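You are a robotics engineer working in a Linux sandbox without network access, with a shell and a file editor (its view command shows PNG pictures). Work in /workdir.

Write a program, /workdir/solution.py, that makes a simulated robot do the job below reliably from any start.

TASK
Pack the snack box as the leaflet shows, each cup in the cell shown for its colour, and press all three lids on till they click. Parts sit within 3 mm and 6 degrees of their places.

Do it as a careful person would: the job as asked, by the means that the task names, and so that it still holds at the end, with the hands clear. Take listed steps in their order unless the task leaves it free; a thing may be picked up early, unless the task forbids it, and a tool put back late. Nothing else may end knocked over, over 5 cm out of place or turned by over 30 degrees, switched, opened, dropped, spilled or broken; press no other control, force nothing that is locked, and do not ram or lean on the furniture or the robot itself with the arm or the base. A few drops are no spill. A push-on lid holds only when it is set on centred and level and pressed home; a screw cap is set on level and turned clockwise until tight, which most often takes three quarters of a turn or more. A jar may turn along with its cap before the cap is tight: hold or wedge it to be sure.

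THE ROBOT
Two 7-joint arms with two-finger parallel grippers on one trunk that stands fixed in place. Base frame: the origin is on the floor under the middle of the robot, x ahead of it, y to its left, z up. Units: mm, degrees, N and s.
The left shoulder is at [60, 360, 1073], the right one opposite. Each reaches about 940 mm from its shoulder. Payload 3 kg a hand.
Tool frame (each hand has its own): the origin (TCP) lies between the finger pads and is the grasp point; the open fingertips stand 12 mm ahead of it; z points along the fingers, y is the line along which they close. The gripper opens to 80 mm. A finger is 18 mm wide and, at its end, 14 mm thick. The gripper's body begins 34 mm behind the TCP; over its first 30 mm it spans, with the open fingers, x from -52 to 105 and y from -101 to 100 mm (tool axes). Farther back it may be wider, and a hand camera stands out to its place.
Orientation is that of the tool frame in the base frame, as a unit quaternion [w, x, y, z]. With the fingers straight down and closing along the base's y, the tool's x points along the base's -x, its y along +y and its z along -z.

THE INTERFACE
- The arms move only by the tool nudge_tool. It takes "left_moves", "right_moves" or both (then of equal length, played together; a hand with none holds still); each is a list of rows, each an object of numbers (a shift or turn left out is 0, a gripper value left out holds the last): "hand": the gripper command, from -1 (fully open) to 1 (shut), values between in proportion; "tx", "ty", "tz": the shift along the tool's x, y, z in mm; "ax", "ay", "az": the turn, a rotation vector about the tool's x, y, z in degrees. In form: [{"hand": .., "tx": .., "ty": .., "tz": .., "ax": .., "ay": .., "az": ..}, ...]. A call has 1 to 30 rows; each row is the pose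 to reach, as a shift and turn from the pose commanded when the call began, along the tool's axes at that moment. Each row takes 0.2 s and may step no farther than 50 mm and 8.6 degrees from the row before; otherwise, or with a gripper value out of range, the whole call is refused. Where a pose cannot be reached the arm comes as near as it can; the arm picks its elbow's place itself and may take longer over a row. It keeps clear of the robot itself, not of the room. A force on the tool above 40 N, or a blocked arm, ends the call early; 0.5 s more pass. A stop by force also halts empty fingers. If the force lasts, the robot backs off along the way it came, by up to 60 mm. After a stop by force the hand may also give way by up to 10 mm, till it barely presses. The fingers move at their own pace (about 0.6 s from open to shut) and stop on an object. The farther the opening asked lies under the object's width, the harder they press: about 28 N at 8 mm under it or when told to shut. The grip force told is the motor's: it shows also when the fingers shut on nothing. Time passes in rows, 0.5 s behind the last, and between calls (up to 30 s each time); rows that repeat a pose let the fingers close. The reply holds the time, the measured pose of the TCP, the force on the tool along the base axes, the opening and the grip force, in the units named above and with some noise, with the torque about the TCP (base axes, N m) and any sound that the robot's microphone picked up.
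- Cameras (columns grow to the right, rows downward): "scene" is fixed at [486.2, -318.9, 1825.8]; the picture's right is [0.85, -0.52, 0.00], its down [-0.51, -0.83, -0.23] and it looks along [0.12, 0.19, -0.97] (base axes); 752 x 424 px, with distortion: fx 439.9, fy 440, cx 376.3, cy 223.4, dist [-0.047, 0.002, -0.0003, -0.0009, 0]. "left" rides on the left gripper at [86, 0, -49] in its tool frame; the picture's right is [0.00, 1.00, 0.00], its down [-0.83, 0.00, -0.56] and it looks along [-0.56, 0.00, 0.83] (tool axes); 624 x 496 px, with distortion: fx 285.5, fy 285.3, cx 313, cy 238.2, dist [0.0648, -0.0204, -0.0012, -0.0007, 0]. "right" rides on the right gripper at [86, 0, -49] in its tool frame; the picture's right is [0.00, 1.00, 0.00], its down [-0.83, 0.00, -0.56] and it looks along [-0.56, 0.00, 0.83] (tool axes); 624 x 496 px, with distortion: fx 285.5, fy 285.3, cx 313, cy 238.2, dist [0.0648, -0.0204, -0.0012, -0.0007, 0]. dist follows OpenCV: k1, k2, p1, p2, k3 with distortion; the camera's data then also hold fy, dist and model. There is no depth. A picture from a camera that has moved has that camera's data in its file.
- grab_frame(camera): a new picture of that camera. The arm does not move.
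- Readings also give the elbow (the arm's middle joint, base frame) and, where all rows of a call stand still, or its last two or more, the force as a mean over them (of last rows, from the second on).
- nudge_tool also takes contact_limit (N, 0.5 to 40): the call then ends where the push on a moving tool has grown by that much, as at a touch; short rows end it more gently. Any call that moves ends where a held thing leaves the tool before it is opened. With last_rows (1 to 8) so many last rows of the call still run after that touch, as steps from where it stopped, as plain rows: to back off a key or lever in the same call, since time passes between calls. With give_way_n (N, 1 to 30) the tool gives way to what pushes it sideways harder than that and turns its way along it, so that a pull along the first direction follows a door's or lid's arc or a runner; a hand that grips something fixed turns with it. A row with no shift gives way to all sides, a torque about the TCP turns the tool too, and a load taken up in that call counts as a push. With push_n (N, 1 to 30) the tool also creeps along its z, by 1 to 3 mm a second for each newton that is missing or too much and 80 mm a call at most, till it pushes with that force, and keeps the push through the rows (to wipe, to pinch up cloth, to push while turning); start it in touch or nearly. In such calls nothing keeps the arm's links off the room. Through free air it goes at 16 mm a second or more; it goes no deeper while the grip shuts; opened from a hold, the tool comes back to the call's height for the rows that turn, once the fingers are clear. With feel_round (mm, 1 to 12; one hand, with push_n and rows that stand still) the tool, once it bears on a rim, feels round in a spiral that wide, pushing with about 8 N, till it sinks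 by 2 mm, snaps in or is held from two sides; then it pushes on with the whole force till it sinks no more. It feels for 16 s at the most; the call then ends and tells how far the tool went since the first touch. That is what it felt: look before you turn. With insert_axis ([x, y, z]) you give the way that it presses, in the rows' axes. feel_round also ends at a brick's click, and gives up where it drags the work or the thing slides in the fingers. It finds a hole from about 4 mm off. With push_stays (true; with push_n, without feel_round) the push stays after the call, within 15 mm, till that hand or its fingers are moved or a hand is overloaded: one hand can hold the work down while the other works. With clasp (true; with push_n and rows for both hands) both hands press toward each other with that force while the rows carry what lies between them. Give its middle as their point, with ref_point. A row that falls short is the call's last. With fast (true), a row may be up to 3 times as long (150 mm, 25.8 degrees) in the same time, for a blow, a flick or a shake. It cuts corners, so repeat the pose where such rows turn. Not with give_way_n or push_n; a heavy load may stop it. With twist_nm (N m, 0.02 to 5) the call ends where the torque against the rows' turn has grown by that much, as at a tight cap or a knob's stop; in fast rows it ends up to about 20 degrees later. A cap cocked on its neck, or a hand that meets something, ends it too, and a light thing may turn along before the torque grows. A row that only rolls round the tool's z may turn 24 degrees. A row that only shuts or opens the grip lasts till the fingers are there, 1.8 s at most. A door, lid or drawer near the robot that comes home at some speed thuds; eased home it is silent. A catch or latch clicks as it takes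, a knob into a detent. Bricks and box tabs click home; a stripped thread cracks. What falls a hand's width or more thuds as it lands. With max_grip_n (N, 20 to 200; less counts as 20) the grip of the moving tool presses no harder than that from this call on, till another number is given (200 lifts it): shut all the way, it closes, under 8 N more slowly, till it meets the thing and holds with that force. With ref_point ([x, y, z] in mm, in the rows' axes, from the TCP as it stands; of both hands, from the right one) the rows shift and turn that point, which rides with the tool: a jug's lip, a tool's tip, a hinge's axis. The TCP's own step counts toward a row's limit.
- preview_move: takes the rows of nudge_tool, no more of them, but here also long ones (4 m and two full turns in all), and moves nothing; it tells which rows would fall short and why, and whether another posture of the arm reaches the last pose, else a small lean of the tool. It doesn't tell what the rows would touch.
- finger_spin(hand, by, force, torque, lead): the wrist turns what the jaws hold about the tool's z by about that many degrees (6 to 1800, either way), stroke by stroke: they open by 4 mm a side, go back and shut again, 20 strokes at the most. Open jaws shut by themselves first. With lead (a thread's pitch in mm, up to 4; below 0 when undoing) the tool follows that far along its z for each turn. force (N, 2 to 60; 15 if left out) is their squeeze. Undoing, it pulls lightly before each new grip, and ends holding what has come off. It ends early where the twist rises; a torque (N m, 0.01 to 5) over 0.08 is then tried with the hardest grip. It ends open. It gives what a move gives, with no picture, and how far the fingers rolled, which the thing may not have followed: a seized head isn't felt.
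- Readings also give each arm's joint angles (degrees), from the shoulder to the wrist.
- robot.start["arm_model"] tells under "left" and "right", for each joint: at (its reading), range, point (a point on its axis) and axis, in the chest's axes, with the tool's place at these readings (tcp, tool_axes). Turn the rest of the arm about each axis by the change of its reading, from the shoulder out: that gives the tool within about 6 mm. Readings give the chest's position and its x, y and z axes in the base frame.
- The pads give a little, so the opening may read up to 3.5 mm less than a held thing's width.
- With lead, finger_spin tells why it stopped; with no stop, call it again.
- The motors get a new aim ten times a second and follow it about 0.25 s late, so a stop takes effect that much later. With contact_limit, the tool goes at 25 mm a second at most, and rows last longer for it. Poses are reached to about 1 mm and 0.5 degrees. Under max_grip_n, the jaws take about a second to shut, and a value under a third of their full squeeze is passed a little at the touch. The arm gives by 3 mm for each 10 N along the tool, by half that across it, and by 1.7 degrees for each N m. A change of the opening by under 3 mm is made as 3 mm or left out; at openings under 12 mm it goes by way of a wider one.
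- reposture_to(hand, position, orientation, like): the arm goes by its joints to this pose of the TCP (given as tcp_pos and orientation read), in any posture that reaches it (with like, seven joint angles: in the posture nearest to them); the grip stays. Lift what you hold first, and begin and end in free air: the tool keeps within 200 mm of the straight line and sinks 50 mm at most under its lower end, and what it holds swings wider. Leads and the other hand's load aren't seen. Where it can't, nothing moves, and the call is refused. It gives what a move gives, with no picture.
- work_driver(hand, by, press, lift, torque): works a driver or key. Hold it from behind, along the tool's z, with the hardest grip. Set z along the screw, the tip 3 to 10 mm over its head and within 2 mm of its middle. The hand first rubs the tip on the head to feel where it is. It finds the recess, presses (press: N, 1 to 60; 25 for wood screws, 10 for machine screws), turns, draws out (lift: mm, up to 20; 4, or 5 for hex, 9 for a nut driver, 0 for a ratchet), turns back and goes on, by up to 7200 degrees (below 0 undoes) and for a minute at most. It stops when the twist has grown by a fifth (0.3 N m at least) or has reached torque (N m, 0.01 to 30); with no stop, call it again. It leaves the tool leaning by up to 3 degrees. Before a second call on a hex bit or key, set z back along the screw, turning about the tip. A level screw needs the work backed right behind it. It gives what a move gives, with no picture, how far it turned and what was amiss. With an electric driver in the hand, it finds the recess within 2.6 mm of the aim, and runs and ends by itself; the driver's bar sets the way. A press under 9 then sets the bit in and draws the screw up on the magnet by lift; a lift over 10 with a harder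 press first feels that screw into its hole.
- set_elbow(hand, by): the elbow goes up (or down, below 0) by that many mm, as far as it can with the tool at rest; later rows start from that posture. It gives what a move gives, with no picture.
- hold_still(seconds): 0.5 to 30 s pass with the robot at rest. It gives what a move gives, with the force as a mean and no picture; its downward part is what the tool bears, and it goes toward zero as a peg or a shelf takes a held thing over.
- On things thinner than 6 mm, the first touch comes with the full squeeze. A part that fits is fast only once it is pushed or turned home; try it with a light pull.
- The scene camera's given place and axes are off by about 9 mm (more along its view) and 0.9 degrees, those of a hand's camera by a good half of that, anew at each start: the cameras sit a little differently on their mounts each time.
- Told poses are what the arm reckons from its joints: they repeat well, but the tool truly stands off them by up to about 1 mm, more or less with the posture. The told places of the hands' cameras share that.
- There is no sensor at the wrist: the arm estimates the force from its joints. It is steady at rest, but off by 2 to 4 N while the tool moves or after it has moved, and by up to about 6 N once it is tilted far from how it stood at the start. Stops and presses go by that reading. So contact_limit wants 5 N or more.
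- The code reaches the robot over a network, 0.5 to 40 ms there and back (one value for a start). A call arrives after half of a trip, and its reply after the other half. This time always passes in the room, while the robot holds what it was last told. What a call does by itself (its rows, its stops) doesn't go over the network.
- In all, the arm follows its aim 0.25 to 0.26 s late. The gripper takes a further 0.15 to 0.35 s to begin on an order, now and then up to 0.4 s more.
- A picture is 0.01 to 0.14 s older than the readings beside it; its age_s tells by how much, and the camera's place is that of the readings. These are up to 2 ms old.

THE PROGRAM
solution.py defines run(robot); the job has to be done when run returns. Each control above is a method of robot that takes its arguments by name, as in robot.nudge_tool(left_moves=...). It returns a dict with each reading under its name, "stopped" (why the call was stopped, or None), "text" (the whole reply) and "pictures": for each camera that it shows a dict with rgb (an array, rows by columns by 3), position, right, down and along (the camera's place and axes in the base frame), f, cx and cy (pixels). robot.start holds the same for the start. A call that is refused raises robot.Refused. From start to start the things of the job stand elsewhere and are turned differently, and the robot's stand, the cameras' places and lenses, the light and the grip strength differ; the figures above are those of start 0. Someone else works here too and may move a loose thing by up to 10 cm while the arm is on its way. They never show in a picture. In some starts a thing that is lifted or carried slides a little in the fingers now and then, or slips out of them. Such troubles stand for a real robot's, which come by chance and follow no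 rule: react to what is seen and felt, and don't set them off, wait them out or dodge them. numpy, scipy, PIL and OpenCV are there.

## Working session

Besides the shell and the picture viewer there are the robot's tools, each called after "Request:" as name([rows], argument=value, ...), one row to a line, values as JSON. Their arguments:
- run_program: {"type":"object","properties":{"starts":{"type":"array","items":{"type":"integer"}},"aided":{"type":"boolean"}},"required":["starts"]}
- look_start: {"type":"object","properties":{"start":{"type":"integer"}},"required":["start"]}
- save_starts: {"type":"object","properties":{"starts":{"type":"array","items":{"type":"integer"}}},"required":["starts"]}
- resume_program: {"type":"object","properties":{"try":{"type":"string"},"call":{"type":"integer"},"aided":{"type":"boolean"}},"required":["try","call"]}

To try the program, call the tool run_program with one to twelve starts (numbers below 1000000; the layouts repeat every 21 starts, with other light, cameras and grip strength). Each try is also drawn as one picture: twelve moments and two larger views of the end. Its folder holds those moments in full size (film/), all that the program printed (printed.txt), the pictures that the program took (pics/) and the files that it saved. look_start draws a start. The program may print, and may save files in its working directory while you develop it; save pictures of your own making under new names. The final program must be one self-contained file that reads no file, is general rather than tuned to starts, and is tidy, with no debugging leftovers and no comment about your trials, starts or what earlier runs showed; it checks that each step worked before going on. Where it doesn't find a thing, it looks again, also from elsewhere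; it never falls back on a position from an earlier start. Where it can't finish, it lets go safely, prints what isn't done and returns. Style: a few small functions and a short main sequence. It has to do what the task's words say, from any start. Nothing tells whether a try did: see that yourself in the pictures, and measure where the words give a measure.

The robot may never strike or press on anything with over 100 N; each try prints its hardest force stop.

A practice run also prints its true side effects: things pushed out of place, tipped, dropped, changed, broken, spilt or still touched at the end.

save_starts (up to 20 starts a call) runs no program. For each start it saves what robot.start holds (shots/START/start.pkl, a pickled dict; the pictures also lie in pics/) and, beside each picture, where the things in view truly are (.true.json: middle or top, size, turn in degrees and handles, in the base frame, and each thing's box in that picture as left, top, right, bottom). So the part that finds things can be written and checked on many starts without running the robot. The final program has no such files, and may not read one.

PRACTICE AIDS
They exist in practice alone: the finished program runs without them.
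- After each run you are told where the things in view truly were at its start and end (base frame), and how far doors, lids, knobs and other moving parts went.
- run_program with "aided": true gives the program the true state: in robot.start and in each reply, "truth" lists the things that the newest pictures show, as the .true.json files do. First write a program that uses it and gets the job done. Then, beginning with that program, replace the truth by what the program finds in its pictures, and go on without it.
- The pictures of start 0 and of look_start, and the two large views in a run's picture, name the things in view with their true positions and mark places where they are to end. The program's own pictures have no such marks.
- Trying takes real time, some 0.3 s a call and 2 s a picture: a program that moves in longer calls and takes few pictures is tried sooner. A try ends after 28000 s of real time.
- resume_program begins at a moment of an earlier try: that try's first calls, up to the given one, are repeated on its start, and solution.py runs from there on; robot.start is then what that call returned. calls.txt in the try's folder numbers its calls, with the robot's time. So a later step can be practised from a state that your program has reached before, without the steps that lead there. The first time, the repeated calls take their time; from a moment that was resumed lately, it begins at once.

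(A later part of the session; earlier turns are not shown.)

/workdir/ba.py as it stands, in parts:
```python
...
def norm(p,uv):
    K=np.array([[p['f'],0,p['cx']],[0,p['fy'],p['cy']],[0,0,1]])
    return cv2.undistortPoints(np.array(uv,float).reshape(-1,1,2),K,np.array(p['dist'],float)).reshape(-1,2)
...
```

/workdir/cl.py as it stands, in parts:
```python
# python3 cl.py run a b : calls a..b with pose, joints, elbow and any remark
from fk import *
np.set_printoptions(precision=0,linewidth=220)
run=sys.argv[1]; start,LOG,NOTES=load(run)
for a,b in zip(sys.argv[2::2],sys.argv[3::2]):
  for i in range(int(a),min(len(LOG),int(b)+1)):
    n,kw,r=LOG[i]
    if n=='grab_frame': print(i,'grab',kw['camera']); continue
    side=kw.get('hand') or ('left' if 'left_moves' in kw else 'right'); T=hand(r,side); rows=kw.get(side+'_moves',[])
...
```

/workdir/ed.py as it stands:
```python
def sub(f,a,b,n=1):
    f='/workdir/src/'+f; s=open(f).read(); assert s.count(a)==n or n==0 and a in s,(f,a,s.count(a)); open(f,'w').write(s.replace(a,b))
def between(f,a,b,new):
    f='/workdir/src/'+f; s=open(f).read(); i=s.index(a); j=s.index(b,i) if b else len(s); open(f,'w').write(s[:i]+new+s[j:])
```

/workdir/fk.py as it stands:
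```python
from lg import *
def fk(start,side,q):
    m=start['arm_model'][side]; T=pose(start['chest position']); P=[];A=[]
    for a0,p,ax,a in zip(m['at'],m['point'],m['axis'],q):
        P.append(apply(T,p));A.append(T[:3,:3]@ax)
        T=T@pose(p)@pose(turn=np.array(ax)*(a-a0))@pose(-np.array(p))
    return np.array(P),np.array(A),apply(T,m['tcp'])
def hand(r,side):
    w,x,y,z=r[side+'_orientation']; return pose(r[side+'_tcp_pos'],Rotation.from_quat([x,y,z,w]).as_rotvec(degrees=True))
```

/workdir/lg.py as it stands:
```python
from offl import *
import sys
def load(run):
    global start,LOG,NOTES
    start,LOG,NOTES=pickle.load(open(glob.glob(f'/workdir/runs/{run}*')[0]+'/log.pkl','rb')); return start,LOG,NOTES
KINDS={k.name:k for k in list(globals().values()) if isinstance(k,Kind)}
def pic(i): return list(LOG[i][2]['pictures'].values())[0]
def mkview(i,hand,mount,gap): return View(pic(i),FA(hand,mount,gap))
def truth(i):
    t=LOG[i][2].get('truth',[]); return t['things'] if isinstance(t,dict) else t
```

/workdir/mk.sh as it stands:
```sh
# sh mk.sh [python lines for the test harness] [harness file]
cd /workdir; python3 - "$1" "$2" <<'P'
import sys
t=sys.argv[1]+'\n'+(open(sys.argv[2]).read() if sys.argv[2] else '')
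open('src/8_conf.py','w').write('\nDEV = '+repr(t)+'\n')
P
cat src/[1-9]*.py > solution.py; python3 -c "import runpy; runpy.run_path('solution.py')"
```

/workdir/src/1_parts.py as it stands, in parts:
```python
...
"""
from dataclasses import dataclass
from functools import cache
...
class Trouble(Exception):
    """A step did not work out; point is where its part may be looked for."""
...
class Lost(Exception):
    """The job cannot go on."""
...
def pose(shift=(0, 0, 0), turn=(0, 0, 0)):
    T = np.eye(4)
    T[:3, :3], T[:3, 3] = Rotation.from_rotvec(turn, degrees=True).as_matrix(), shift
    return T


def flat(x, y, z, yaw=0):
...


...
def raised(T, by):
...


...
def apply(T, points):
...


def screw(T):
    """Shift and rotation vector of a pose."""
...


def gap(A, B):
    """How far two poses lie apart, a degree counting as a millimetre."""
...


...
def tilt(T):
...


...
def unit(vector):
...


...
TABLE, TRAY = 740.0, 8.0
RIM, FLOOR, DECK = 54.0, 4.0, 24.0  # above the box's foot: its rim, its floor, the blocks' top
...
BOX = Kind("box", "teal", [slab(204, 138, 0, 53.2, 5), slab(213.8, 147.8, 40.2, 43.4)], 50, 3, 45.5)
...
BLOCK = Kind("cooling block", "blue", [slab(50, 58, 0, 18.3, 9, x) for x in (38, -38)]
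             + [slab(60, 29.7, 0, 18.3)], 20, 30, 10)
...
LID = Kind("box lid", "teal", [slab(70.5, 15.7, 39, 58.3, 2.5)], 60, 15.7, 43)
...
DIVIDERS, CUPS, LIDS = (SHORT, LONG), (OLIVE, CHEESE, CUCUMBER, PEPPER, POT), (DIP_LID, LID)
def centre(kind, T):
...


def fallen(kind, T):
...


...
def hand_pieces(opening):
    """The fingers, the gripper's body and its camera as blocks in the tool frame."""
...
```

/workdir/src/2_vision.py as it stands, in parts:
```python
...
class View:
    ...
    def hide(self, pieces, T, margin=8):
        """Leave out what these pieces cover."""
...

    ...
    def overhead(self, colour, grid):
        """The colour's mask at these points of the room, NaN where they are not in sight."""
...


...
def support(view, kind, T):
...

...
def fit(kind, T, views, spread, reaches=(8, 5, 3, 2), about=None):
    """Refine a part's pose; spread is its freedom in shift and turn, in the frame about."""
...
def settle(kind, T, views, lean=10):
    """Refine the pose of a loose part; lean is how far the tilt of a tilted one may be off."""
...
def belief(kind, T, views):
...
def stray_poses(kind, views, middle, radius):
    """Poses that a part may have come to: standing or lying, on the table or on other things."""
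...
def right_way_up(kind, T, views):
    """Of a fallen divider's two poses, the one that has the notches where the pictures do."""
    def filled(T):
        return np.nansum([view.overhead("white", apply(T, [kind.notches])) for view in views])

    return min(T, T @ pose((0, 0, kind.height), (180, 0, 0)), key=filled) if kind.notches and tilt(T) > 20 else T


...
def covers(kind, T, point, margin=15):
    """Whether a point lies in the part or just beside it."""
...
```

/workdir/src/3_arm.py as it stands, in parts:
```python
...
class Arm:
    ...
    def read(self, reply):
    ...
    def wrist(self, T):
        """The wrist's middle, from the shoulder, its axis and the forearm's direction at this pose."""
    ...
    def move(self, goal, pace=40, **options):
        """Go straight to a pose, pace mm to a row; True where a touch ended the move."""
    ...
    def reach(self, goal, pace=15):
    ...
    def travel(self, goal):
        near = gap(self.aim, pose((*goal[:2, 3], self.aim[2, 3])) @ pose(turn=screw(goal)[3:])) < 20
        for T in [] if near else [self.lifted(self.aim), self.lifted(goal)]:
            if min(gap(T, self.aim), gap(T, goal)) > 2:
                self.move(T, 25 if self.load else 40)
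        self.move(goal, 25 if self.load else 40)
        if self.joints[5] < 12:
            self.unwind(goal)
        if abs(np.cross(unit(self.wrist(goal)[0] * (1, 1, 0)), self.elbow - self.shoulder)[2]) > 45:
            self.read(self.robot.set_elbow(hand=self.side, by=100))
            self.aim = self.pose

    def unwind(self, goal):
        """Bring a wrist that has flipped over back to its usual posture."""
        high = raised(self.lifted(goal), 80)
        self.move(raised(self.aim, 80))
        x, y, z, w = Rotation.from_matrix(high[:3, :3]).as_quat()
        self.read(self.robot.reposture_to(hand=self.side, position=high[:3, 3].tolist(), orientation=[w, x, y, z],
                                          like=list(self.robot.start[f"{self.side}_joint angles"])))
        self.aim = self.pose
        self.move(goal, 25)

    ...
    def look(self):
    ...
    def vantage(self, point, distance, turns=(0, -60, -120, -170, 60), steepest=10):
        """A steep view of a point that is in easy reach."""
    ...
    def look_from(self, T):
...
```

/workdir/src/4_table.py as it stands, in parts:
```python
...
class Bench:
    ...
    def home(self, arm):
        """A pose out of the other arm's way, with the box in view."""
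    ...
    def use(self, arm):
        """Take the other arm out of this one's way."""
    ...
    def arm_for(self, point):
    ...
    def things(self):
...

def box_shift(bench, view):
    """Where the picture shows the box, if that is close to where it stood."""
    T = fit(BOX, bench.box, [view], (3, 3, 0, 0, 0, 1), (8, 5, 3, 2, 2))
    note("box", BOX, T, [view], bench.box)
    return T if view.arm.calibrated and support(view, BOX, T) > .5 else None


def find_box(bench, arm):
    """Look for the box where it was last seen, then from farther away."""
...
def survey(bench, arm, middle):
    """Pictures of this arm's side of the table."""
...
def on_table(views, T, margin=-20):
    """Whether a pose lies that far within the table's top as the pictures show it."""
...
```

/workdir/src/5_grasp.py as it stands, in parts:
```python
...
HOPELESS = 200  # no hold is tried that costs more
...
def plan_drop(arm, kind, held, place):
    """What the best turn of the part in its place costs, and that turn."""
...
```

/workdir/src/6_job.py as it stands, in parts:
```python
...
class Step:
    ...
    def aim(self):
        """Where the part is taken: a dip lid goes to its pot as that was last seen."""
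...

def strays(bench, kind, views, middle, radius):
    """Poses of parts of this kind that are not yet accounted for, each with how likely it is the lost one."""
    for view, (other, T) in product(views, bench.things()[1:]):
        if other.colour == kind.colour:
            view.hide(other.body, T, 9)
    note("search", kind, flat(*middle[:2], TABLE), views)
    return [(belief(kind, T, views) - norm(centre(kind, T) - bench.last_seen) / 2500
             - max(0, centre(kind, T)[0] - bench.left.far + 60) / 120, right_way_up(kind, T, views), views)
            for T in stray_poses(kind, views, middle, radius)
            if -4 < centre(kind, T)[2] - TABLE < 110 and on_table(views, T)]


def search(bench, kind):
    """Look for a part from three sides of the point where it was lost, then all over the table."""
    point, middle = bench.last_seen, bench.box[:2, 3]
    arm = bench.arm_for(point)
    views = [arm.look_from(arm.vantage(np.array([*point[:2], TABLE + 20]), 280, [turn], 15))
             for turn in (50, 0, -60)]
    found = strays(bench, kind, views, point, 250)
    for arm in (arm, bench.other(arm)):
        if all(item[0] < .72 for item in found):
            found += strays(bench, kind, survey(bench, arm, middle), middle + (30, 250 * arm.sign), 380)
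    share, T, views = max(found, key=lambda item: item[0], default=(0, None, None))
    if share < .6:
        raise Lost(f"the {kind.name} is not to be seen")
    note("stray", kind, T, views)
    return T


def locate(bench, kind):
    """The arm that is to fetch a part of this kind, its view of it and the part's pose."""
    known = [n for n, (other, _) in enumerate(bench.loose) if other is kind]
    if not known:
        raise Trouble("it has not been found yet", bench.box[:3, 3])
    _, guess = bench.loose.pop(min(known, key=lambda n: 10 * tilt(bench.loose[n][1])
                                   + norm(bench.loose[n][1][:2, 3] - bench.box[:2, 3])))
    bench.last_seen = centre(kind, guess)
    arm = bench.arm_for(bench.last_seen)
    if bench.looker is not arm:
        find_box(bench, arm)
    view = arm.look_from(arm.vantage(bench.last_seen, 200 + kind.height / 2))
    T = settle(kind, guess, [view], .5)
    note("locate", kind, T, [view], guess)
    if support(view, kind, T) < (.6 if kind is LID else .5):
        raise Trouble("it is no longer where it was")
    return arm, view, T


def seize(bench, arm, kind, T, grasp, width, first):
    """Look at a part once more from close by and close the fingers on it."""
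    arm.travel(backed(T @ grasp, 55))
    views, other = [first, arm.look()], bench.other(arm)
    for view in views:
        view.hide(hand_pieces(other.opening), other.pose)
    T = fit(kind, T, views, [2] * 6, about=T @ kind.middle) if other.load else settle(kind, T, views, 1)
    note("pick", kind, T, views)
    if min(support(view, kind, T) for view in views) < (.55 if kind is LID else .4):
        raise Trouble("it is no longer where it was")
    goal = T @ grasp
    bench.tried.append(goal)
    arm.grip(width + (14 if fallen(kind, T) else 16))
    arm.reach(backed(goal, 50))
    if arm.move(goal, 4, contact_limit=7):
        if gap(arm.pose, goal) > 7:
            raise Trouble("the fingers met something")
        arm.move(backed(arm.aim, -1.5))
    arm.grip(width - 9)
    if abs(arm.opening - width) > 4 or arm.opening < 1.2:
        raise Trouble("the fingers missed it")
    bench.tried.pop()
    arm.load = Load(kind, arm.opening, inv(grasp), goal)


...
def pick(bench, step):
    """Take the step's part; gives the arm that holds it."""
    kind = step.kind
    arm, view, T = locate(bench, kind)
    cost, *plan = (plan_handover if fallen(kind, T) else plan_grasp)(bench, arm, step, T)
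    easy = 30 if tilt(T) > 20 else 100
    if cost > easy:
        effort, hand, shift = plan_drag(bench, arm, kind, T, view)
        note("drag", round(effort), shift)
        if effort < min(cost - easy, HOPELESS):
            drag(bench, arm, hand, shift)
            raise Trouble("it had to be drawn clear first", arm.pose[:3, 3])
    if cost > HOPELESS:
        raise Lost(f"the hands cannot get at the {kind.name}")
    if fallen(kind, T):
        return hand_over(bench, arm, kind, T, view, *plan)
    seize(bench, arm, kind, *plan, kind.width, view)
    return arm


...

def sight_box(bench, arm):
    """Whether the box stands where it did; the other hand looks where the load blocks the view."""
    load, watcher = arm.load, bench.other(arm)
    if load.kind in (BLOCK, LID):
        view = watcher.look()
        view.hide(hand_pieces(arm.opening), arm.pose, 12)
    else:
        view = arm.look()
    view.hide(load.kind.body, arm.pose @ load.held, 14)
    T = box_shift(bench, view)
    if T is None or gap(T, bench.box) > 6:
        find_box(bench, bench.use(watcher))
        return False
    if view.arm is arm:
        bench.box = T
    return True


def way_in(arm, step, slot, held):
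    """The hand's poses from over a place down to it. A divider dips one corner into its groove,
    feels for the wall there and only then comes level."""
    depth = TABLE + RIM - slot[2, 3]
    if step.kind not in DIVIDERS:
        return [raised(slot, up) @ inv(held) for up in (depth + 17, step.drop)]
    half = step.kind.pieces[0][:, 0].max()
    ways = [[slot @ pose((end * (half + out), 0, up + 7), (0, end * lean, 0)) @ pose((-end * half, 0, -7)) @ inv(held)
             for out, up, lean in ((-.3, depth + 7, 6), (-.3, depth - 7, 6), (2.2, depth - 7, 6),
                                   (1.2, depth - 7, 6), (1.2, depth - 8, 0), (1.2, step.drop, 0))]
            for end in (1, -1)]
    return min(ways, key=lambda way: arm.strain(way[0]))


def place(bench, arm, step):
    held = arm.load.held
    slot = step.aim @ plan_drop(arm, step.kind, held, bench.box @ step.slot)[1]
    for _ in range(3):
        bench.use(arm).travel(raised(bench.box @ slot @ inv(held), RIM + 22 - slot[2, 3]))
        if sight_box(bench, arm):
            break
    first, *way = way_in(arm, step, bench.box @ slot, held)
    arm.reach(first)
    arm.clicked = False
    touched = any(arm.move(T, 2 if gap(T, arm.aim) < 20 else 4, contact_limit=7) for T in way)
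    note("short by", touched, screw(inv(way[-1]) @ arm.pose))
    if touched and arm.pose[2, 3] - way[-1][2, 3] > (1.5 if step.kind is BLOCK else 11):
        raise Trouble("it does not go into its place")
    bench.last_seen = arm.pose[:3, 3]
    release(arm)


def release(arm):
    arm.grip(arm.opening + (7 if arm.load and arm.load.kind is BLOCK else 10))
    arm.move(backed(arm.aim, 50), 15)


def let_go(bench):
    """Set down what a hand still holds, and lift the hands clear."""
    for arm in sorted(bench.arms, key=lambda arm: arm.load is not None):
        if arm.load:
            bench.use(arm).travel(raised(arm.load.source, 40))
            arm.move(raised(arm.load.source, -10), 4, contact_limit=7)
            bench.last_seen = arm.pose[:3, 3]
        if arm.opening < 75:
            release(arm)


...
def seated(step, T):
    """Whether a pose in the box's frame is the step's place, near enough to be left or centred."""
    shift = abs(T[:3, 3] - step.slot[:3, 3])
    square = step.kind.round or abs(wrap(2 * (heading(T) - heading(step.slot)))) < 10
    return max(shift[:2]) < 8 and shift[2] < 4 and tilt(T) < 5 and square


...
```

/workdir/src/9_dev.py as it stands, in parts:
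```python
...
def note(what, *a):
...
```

View /workdir/tmp/a.jpg

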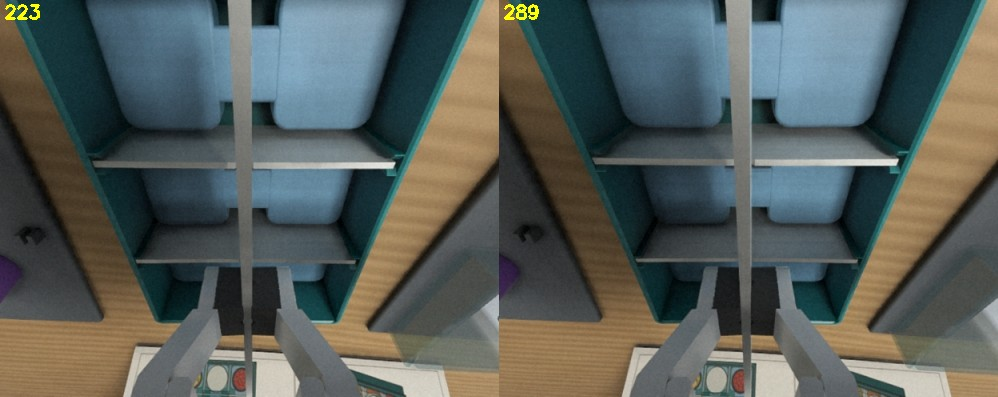

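```bash
cd /workdir; cat > t22.py <<'E'
# true in-hand pose at the sighting, against the one at the pick
from fk import *
import os
np.set_printoptions(precision=1)
for run in sorted(os.listdir('runs')):
    if not run.startswith(tuple(sys.argv[1:])): continue
    start,LOG,NOTES=load(run); out=[]
    for k,(what,name,T,vs) in enumerate(NOTES):
        if what!='pick': continue
        kind=KINDS[name]; i0=vs[-1][0]; side=LOG[i0][1]['camera']
        # the closing call, then the next picture
        j=next((j for j in range(i0+3,min(len(LOG),i0+8)) if LOG[j][0]=='nudge_tool' and 'hand' in LOG[j][1].get(side+'_moves',[{}])[0]),None)
        if j is None: continue
        g=next((g for g in range(j,min(len(LOG),j+9)) if LOG[g][0]=='grab_frame'),None)
        if g is None: continue
        h=max(h for h in range(j,g) if side+'_moves' in LOG[h][1])
        if LOG[h][2][side+'_gripper_force']<5: continue
        H0,H1=hand(LOG[j][2],side),hand(LOG[h][2],side)
        def near(i,p):
            c=[t for t in truth(i) if t['name'].endswith(name)]
            return min(c,key=lambda t:norm(t['centre']-p)) if c else None
        t0=near(i0,centre(kind,T)); 
        if t0 is None: continue
        e=apply(H1@inv(H0),t0['centre']); t1=near(g,e)
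        if t1 is None or norm(t1['centre']-e)>30: continue
        d=(t1['centre']-e)@H1[:3,:3]; lean=tilt(H1@inv(H0)@T)
        if max(abs(d[[0,2]]))>1.6 or abs(t1['tilt']-lean)>1.6: out.append(f"{name}[{g}] {d} t{t1['tilt']}/{lean:.0f}")
    print(run,'; '.join(out))
E
python3 t22.py 016 010 011 2>&1 | cut -c1-420
```

```text
010_start0 pepper cup[340] [-0.6  1.3  0. ] t0/2
010_start12 long divider[208] [-0.  1.  0.] t0/3; dip lid[473] [0.8 0.6 0. ] t12/2
010_start13 dip lid[424] [ 0.  0. -0.] t16/14
010_start15 short divider[109] [-0.  1. -0.] t1/4; box lid[626] [-0.1  2.   0. ] t0/2
010_start17 pepper cup[331] [ 0. -0. -0.] t0/2; box lid[485] [ 0.  2. -0.] t0/2
010_start18 long divider[244] [ 0. -1. -0.] t0/4; dip lid[448] [-0.  0. -1.] t2/0; dip lid[483] [ 0.  0. -0.] t12/9
010_start3 
010_start4 
010_start6 short divider[111] [-1.  1. -0.] t2/4; olive cup[258] [ 0. -0. -0.] t0/2; cucumber cup[306] [-0. -0.  0.] t0/2; hummus pot[407] [-0.8  0.6  0. ] t0/2; box lid[532] [-0.  0. -0.] t0/2
010_start7 
010_start8 long divider[226] [-0.  1.  0.] t0/2; pepper cup[323] [-0.3  0.9  0. ] t0/3; box lid[502] [0. 0. 0.] t0/2
010_start9 dip lid[502] [-0. -0. -0.] t10/7
011_start9 
016_start21 cucumber cup[296] [-0.3  0.5  0.1] t10/0
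016_start22 
016_start23 
016_start25 dip lid[666] [ 1.9 -0.4  0. ] t7/0; dip lid[771] [ 1.1  0.6 -0.8] t6/0
016_start26 short divider[91] [ 1.8  0.7 -0. ] t0/0; short divider[115] [2.5 1.1 0.6] t0/0; dip lid[401] [-1.6 -1.8 -1.3] t0/0
016_start28 cooling block[237] [-0.6 -0.2  3.4] t0/0
016_start29 
016_start31 short divider[114] [-0.1 -1.1  4.8] t0/0
016_start34 
016_start36 cooling block[163] [-0.6  0.4  5.6] t1/0; cooling block[184] [-0.4  0.   4.2] t1/0
016_start38 
016_start39 
```

```bash
cd /workdir; n=$(grep reposture runs/016_start29/calls.txt | cut -d' ' -f1); W=0 python3 cl.py 016_start29 $((n-5)) $((n+1)); python3 - <<'E'
import pickle,numpy as np
R=pickle.load(open('/workdir/tmp/q.pkl','rb'))
for r in R:
    if r[0].startswith('016') and r[0][-2:] not in ('23','39') and r[12]<16: print(r[:2],np.round(r[2:]).astype(int))
E
```

```text
456 r nudge 6  [ 699. -116.  878.] h37 p-1 q [  9.  37.  14.  95. -11.  48. -10.] el [ 308. -300. 1277.] 
457 grab right
458 r nudge 13  [568.  10. 940.] h60 p-42 q [-33.  42.  69. 130.  24.   3. -56.] el [ 299. -423. 1286.] 
459 r nudge 4  [ 568.   10. 1020.] h60 p-42 q [-41.  33.  78. 129.  26.  12. -50.] el [ 253. -422. 1329.] 
460 r repos 0  [ 568.   11. 1020.] h60 p-42 q [-41.  33.  78. 129.  26.  12. -50.] el [ 253. -420. 1329.] 
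461 r nudge 5  [567.  12. 940.] h60 p-42 q [-32.  42.  69. 130.  23.   3. -55.] el [ 300. -420. 1286.] 
462 r set_e 0  [568.  12. 940.] h60 p-42 q [ -5.  22.  41. 123.  76.  21. -90.] el [ 242. -320. 1342.] 
('016_start29', 458) [479 452  33  88   0 -33  42  69 130  24   3 -56]
('016_start29', 459) [476 455  35  76   0 -41  33  78 129  26  12 -50]
('016_start29', 461) [479 452  32  89   0 -32  42  69 130  23   3 -55]
```

```bash
cd /workdir; cat > tmp/e.py <<'E'
from ed import *
sub('3_arm.py','''        if self.joints[5] < 12:
            self.unwind(goal)
        if abs(np.cross(unit(self.wrist(goal)[0] * (1, 1, 0)), self.elbow - self.shoulder)[2]) > 45:
            self.read(self.robot.set_elbow(hand=self.side, by=100))
            self.aim = self.pose
''','''        if abs(np.cross(unit(self.wrist(goal)[0] * (1, 1, 0)), self.elbow - self.shoulder)[2]) > 45:
            self.read(self.robot.set_elbow(hand=self.side, by=100))
            self.aim = self.pose
        if abs(self.joints[4]) > 125 or self.joints[5] < 0:
            self.unwind(goal)
''')
sub('3_arm.py','''        self.read(self.robot.reposture_to(hand=self.side, position=high[:3, 3].tolist(), orientation=[w, x, y, z],
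                                          like=list(self.robot.start[f"{self.side}_joint angles"])))
''','''        with suppress(self.robot.Refused):
            self.read(self.robot.reposture_to(hand=self.side, position=high[:3, 3].tolist(), orientation=[w, x, y, z],
                                              like=list(self.robot.start[f"{self.side}_joint angles"])))
''')
sub('1_parts.py','from dataclasses import','from contextlib import suppress\nfrom dataclasses import')
sub('4_table.py','''def box_shift(bench, view):''','''def box_shift(bench, view, least=.5):''')
sub('4_table.py','support(view, BOX, T) > .5 else','support(view, BOX, T) > least else')
between('6_job.py','def sight_box','def way_in','''def box_in_place(bench, arm):
    """Whether the box stands where it did; the other hand looks where the load blocks the view."""
    load, own = arm.load, arm.load.kind not in (BLOCK, LID)
    view = (arm if own else bench.other(arm)).look()
    view.hide(hand_pieces(arm.opening)[:-2 if own else None], arm.pose, 12)
    view.hide(load.kind.body, arm.pose @ load.held, 14)
    for step in bench.packed:
        view.hide(step.kind.body * step.kind.round, bench.box @ step.slot)
    T = box_shift(bench, view, .5 if own else .25)
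    if T is None or gap(T, bench.box) > 6:
        return False
    if own:
        bench.box = T
    return True


''')
between('6_job.py','def place','def release','''def lower(arm, step, slot):
    """Lower the load into a place; False where it lands on something on the way."""
    first, *way = way_in(arm, step, slot, arm.load.held)
    arm.reach(first)
    touched = any(arm.move(T, 2 if gap(T, arm.aim) < 20 else 4, contact_limit=7) for T in way)
    note("short by", touched, screw(inv(way[-1]) @ arm.pose))
    if touched and arm.pose[2, 3] - way[-1][2, 3] > (1.5 if step.kind is BLOCK else 11):
        arm.move(raised(arm.aim, max(0, first[2, 3] - arm.aim[2, 3])), 10)
        return False
    return True


def place(bench, arm, step):
    """Carry the load over its place and set it in, feeling about where it catches on an edge."""
    slot = step.aim @ plan_drop(arm, step.kind, arm.load.held, bench.box @ step.slot)[1]
    over = raised(slot, RIM + 22 - slot[2, 3] + 0) @ inv(arm.load.held)
    bench.use(arm).travel(bench.box @ over)
    if not box_in_place(bench, arm):
        find_box(bench, bench.use(bench.other(arm)))
        bench.use(arm).travel(bench.box @ over)
    arm.clicked = False
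    if not any(lower(arm, step, bench.box @ slot @ pose((x, y, 0)))
               for x, y in ((0, 0), (0, 1.2), (0, -1.2), (2, 0), (-2, 0))):
        raise Trouble("it does not go into its place")
    bench.last_seen = arm.pose[:3, 3]
    release(arm)


'''.replace(' + 0)',')'))
sub('6_job.py','''    shift = abs(T[:3, 3] - step.slot[:3, 3])
''','''    shift = T[:3, 3] - step.slot[:3, 3]
''')
sub('6_job.py','max(shift[:2]) < 8 and shift[2] < 4 and','max(abs(shift)) < 8 and shift[2] < 4 and')
sub('6_job.py','''    T = fit(kind, T, views, [2] * 6, about=T @ kind.middle) if other.load else settle(kind, T, views, 1)
''','''    if other.load or covers(BOX, bench.box, T[:3, 3], 0):
        T = fit(kind, T, views, (2, 2, 2) + (2 if other.load else .5,) * 3, about=T @ kind.middle)
    else:
        T = settle(kind, T, views, 1)
''')
sub('6_job.py','''    _, guess = bench.loose.pop(min(known, key=lambda n: 10 * tilt(bench.loose[n][1])
                                   + norm(bench.loose[n][1][:2, 3] - bench.box[:2, 3])))
''','''    _, guess = bench.loose.pop(min(known, key=lambda n: urgency(bench, *bench.loose[n])))
''')
sub('6_job.py','''def locate(bench, kind):''','''def urgency(bench, kind, T):
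    """Low for a part that is best taken first: near the box, on top of others, and not fallen over."""
    return norm(T[:2, 3] - bench.box[:2, 3]) - 10 * centre(kind, T)[2] + 450 * fallen(kind, T)


def locate(bench, kind):''')
sub('6_job.py','''    easy = 30 if tilt(T) > 20 else 100
''','''    easy = 40 if kind in DIVIDERS and tilt(T) > 20 else 120
''')
sub('6_job.py','if effort < min(cost - easy, HOPELESS):','if effort < HOPELESS and cost > min(effort + easy, HOPELESS):')
between('6_job.py','def strays','def urgency','''def strays(bench, kind, views, middle, radius):
    """Poses of parts of this kind that are not yet accounted for, each with how likely it is the lost one."""
    for view, (other, T) in product(views, bench.things()[1:]):
        if other.colour == kind.colour:
            view.hide(other.body, T, 9)
    note("search", kind, flat(*middle[:2], TABLE), views)
    return [(belief(kind, T, views) - norm(centre(kind, T) - bench.last_seen) / 2500
             - max(0, centre(kind, T)[0] - bench.left.far + 60) / 120, right_way_up(kind, T, views), views)
            for T in stray_poses(kind, views, middle, radius)
            if -4 < centre(kind, T)[2] - TABLE < 110 and on_table(views, T)]


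def search(bench, kind):
    """Look for a part from three sides of the point where it was lost, then all over the table."""
    point, middle = bench.last_seen, bench.box[:2, 3]
    arm = bench.arm_for(point)
    views = [arm.look_from(arm.vantage(np.array([*point[:2], TABLE + 20]), 280, [turn], 15))
             for turn in (50, 0, -60)]
    found = strays(bench, kind, views, point, 250)
    for arm in (arm, bench.other(arm)):
        if all(item[0] < .72 for item in found):
            found += strays(bench, kind, survey(bench, arm, middle), middle + (30, 250 * arm.sign), 380)
    share, T, views = max(found, key=lambda item: item[0], default=(0, None, None))
    if share > .6:
        note("stray", kind, T, views)
        return T
    others = [item for item in bench.loose if item[0].colour != kind.colour]
    if len(others) == len(bench.loose):
        raise Lost(f"the {kind.name} is not to be seen")
    bench.loose = others
    raise Trouble("it may lie on a part of its own colour")


''')
sub('2_vision.py','''    """Of a fallen divider's two poses, the one that has the notches where the pictures do."""
    def filled(T):
        return np.nansum([view.overhead("white", apply(T, [kind.notches])) for view in views])

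    return min(T, T @ pose((0, 0, kind.height), (180, 0, 0)), key=filled) if kind.notches and tilt(T) > 20 else T
''','''    """Of the two poses with this outline, the upright one, or for a fallen divider the one that has
    the notches where the pictures do."""
    def filled(T):
        return np.nansum([view.overhead("white", apply(T, [kind.notches])) for view in views])

    both = T, T @ pose((0, 0, kind.height), (180, 0, 0))
    return T if kind in CUPS else min(both, key=filled if fallen(kind, T) else tilt)
''')
E
PYTHONPATH=. python3 tmp/e.py; grep -n "raised(bench.box @ slot" tmp/src_012/*.py | head -3; sh mk.sh
```

```text
tmp/src_012/6_job.py:161:        bench.use(arm).travel(raised(bench.box @ slot @ inv(held), RIM + 22 - slot[2, 3]))
```

```bash
cd /workdir; cat > tmp/e.py <<'E'
from ed import *
sub('2_vision.py','key=filled if fallen(kind, T) else tilt)','key=filled if kind.notches and tilt(T) > 20 else tilt)')
sub('6_job.py','''    load, own = arm.load, arm.load.kind not in (BLOCK, LID)
    view = (arm if own else bench.other(arm)).look()
    view.hide(hand_pieces(arm.opening)[:-2 if own else None], arm.pose, 12)
    view.hide(load.kind.body, arm.pose @ load.held, 14)
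    for step in bench.packed:
        view.hide(step.kind.body * step.kind.round, bench.box @ step.slot)
''','''    own = arm.load.kind not in (BLOCK, LID)
    view = (arm if own else bench.other(arm)).look()
    view.hide(arm.load.kind.body, arm.pose @ arm.load.held, 14)
    if not own:
        view.hide(hand_pieces(arm.opening), arm.pose, 12)
    for step in bench.packed:
        if step.kind.round:
            view.hide(step.kind.body, bench.box @ step.slot)
''')
sub('6_job.py','''    let_go(bench)
    for arm in bench.arms:
        arm.travel(bench.home(arm))
''','''    with suppress(Trouble, robot.Refused):
        let_go(bench)
    for arm in bench.arms:
        with suppress(Trouble, robot.Refused):
            arm.travel(bench.home(arm))
''')
E
PYTHONPATH=. python3 tmp/e.py; sh mk.sh
```

```text
(no output)
```

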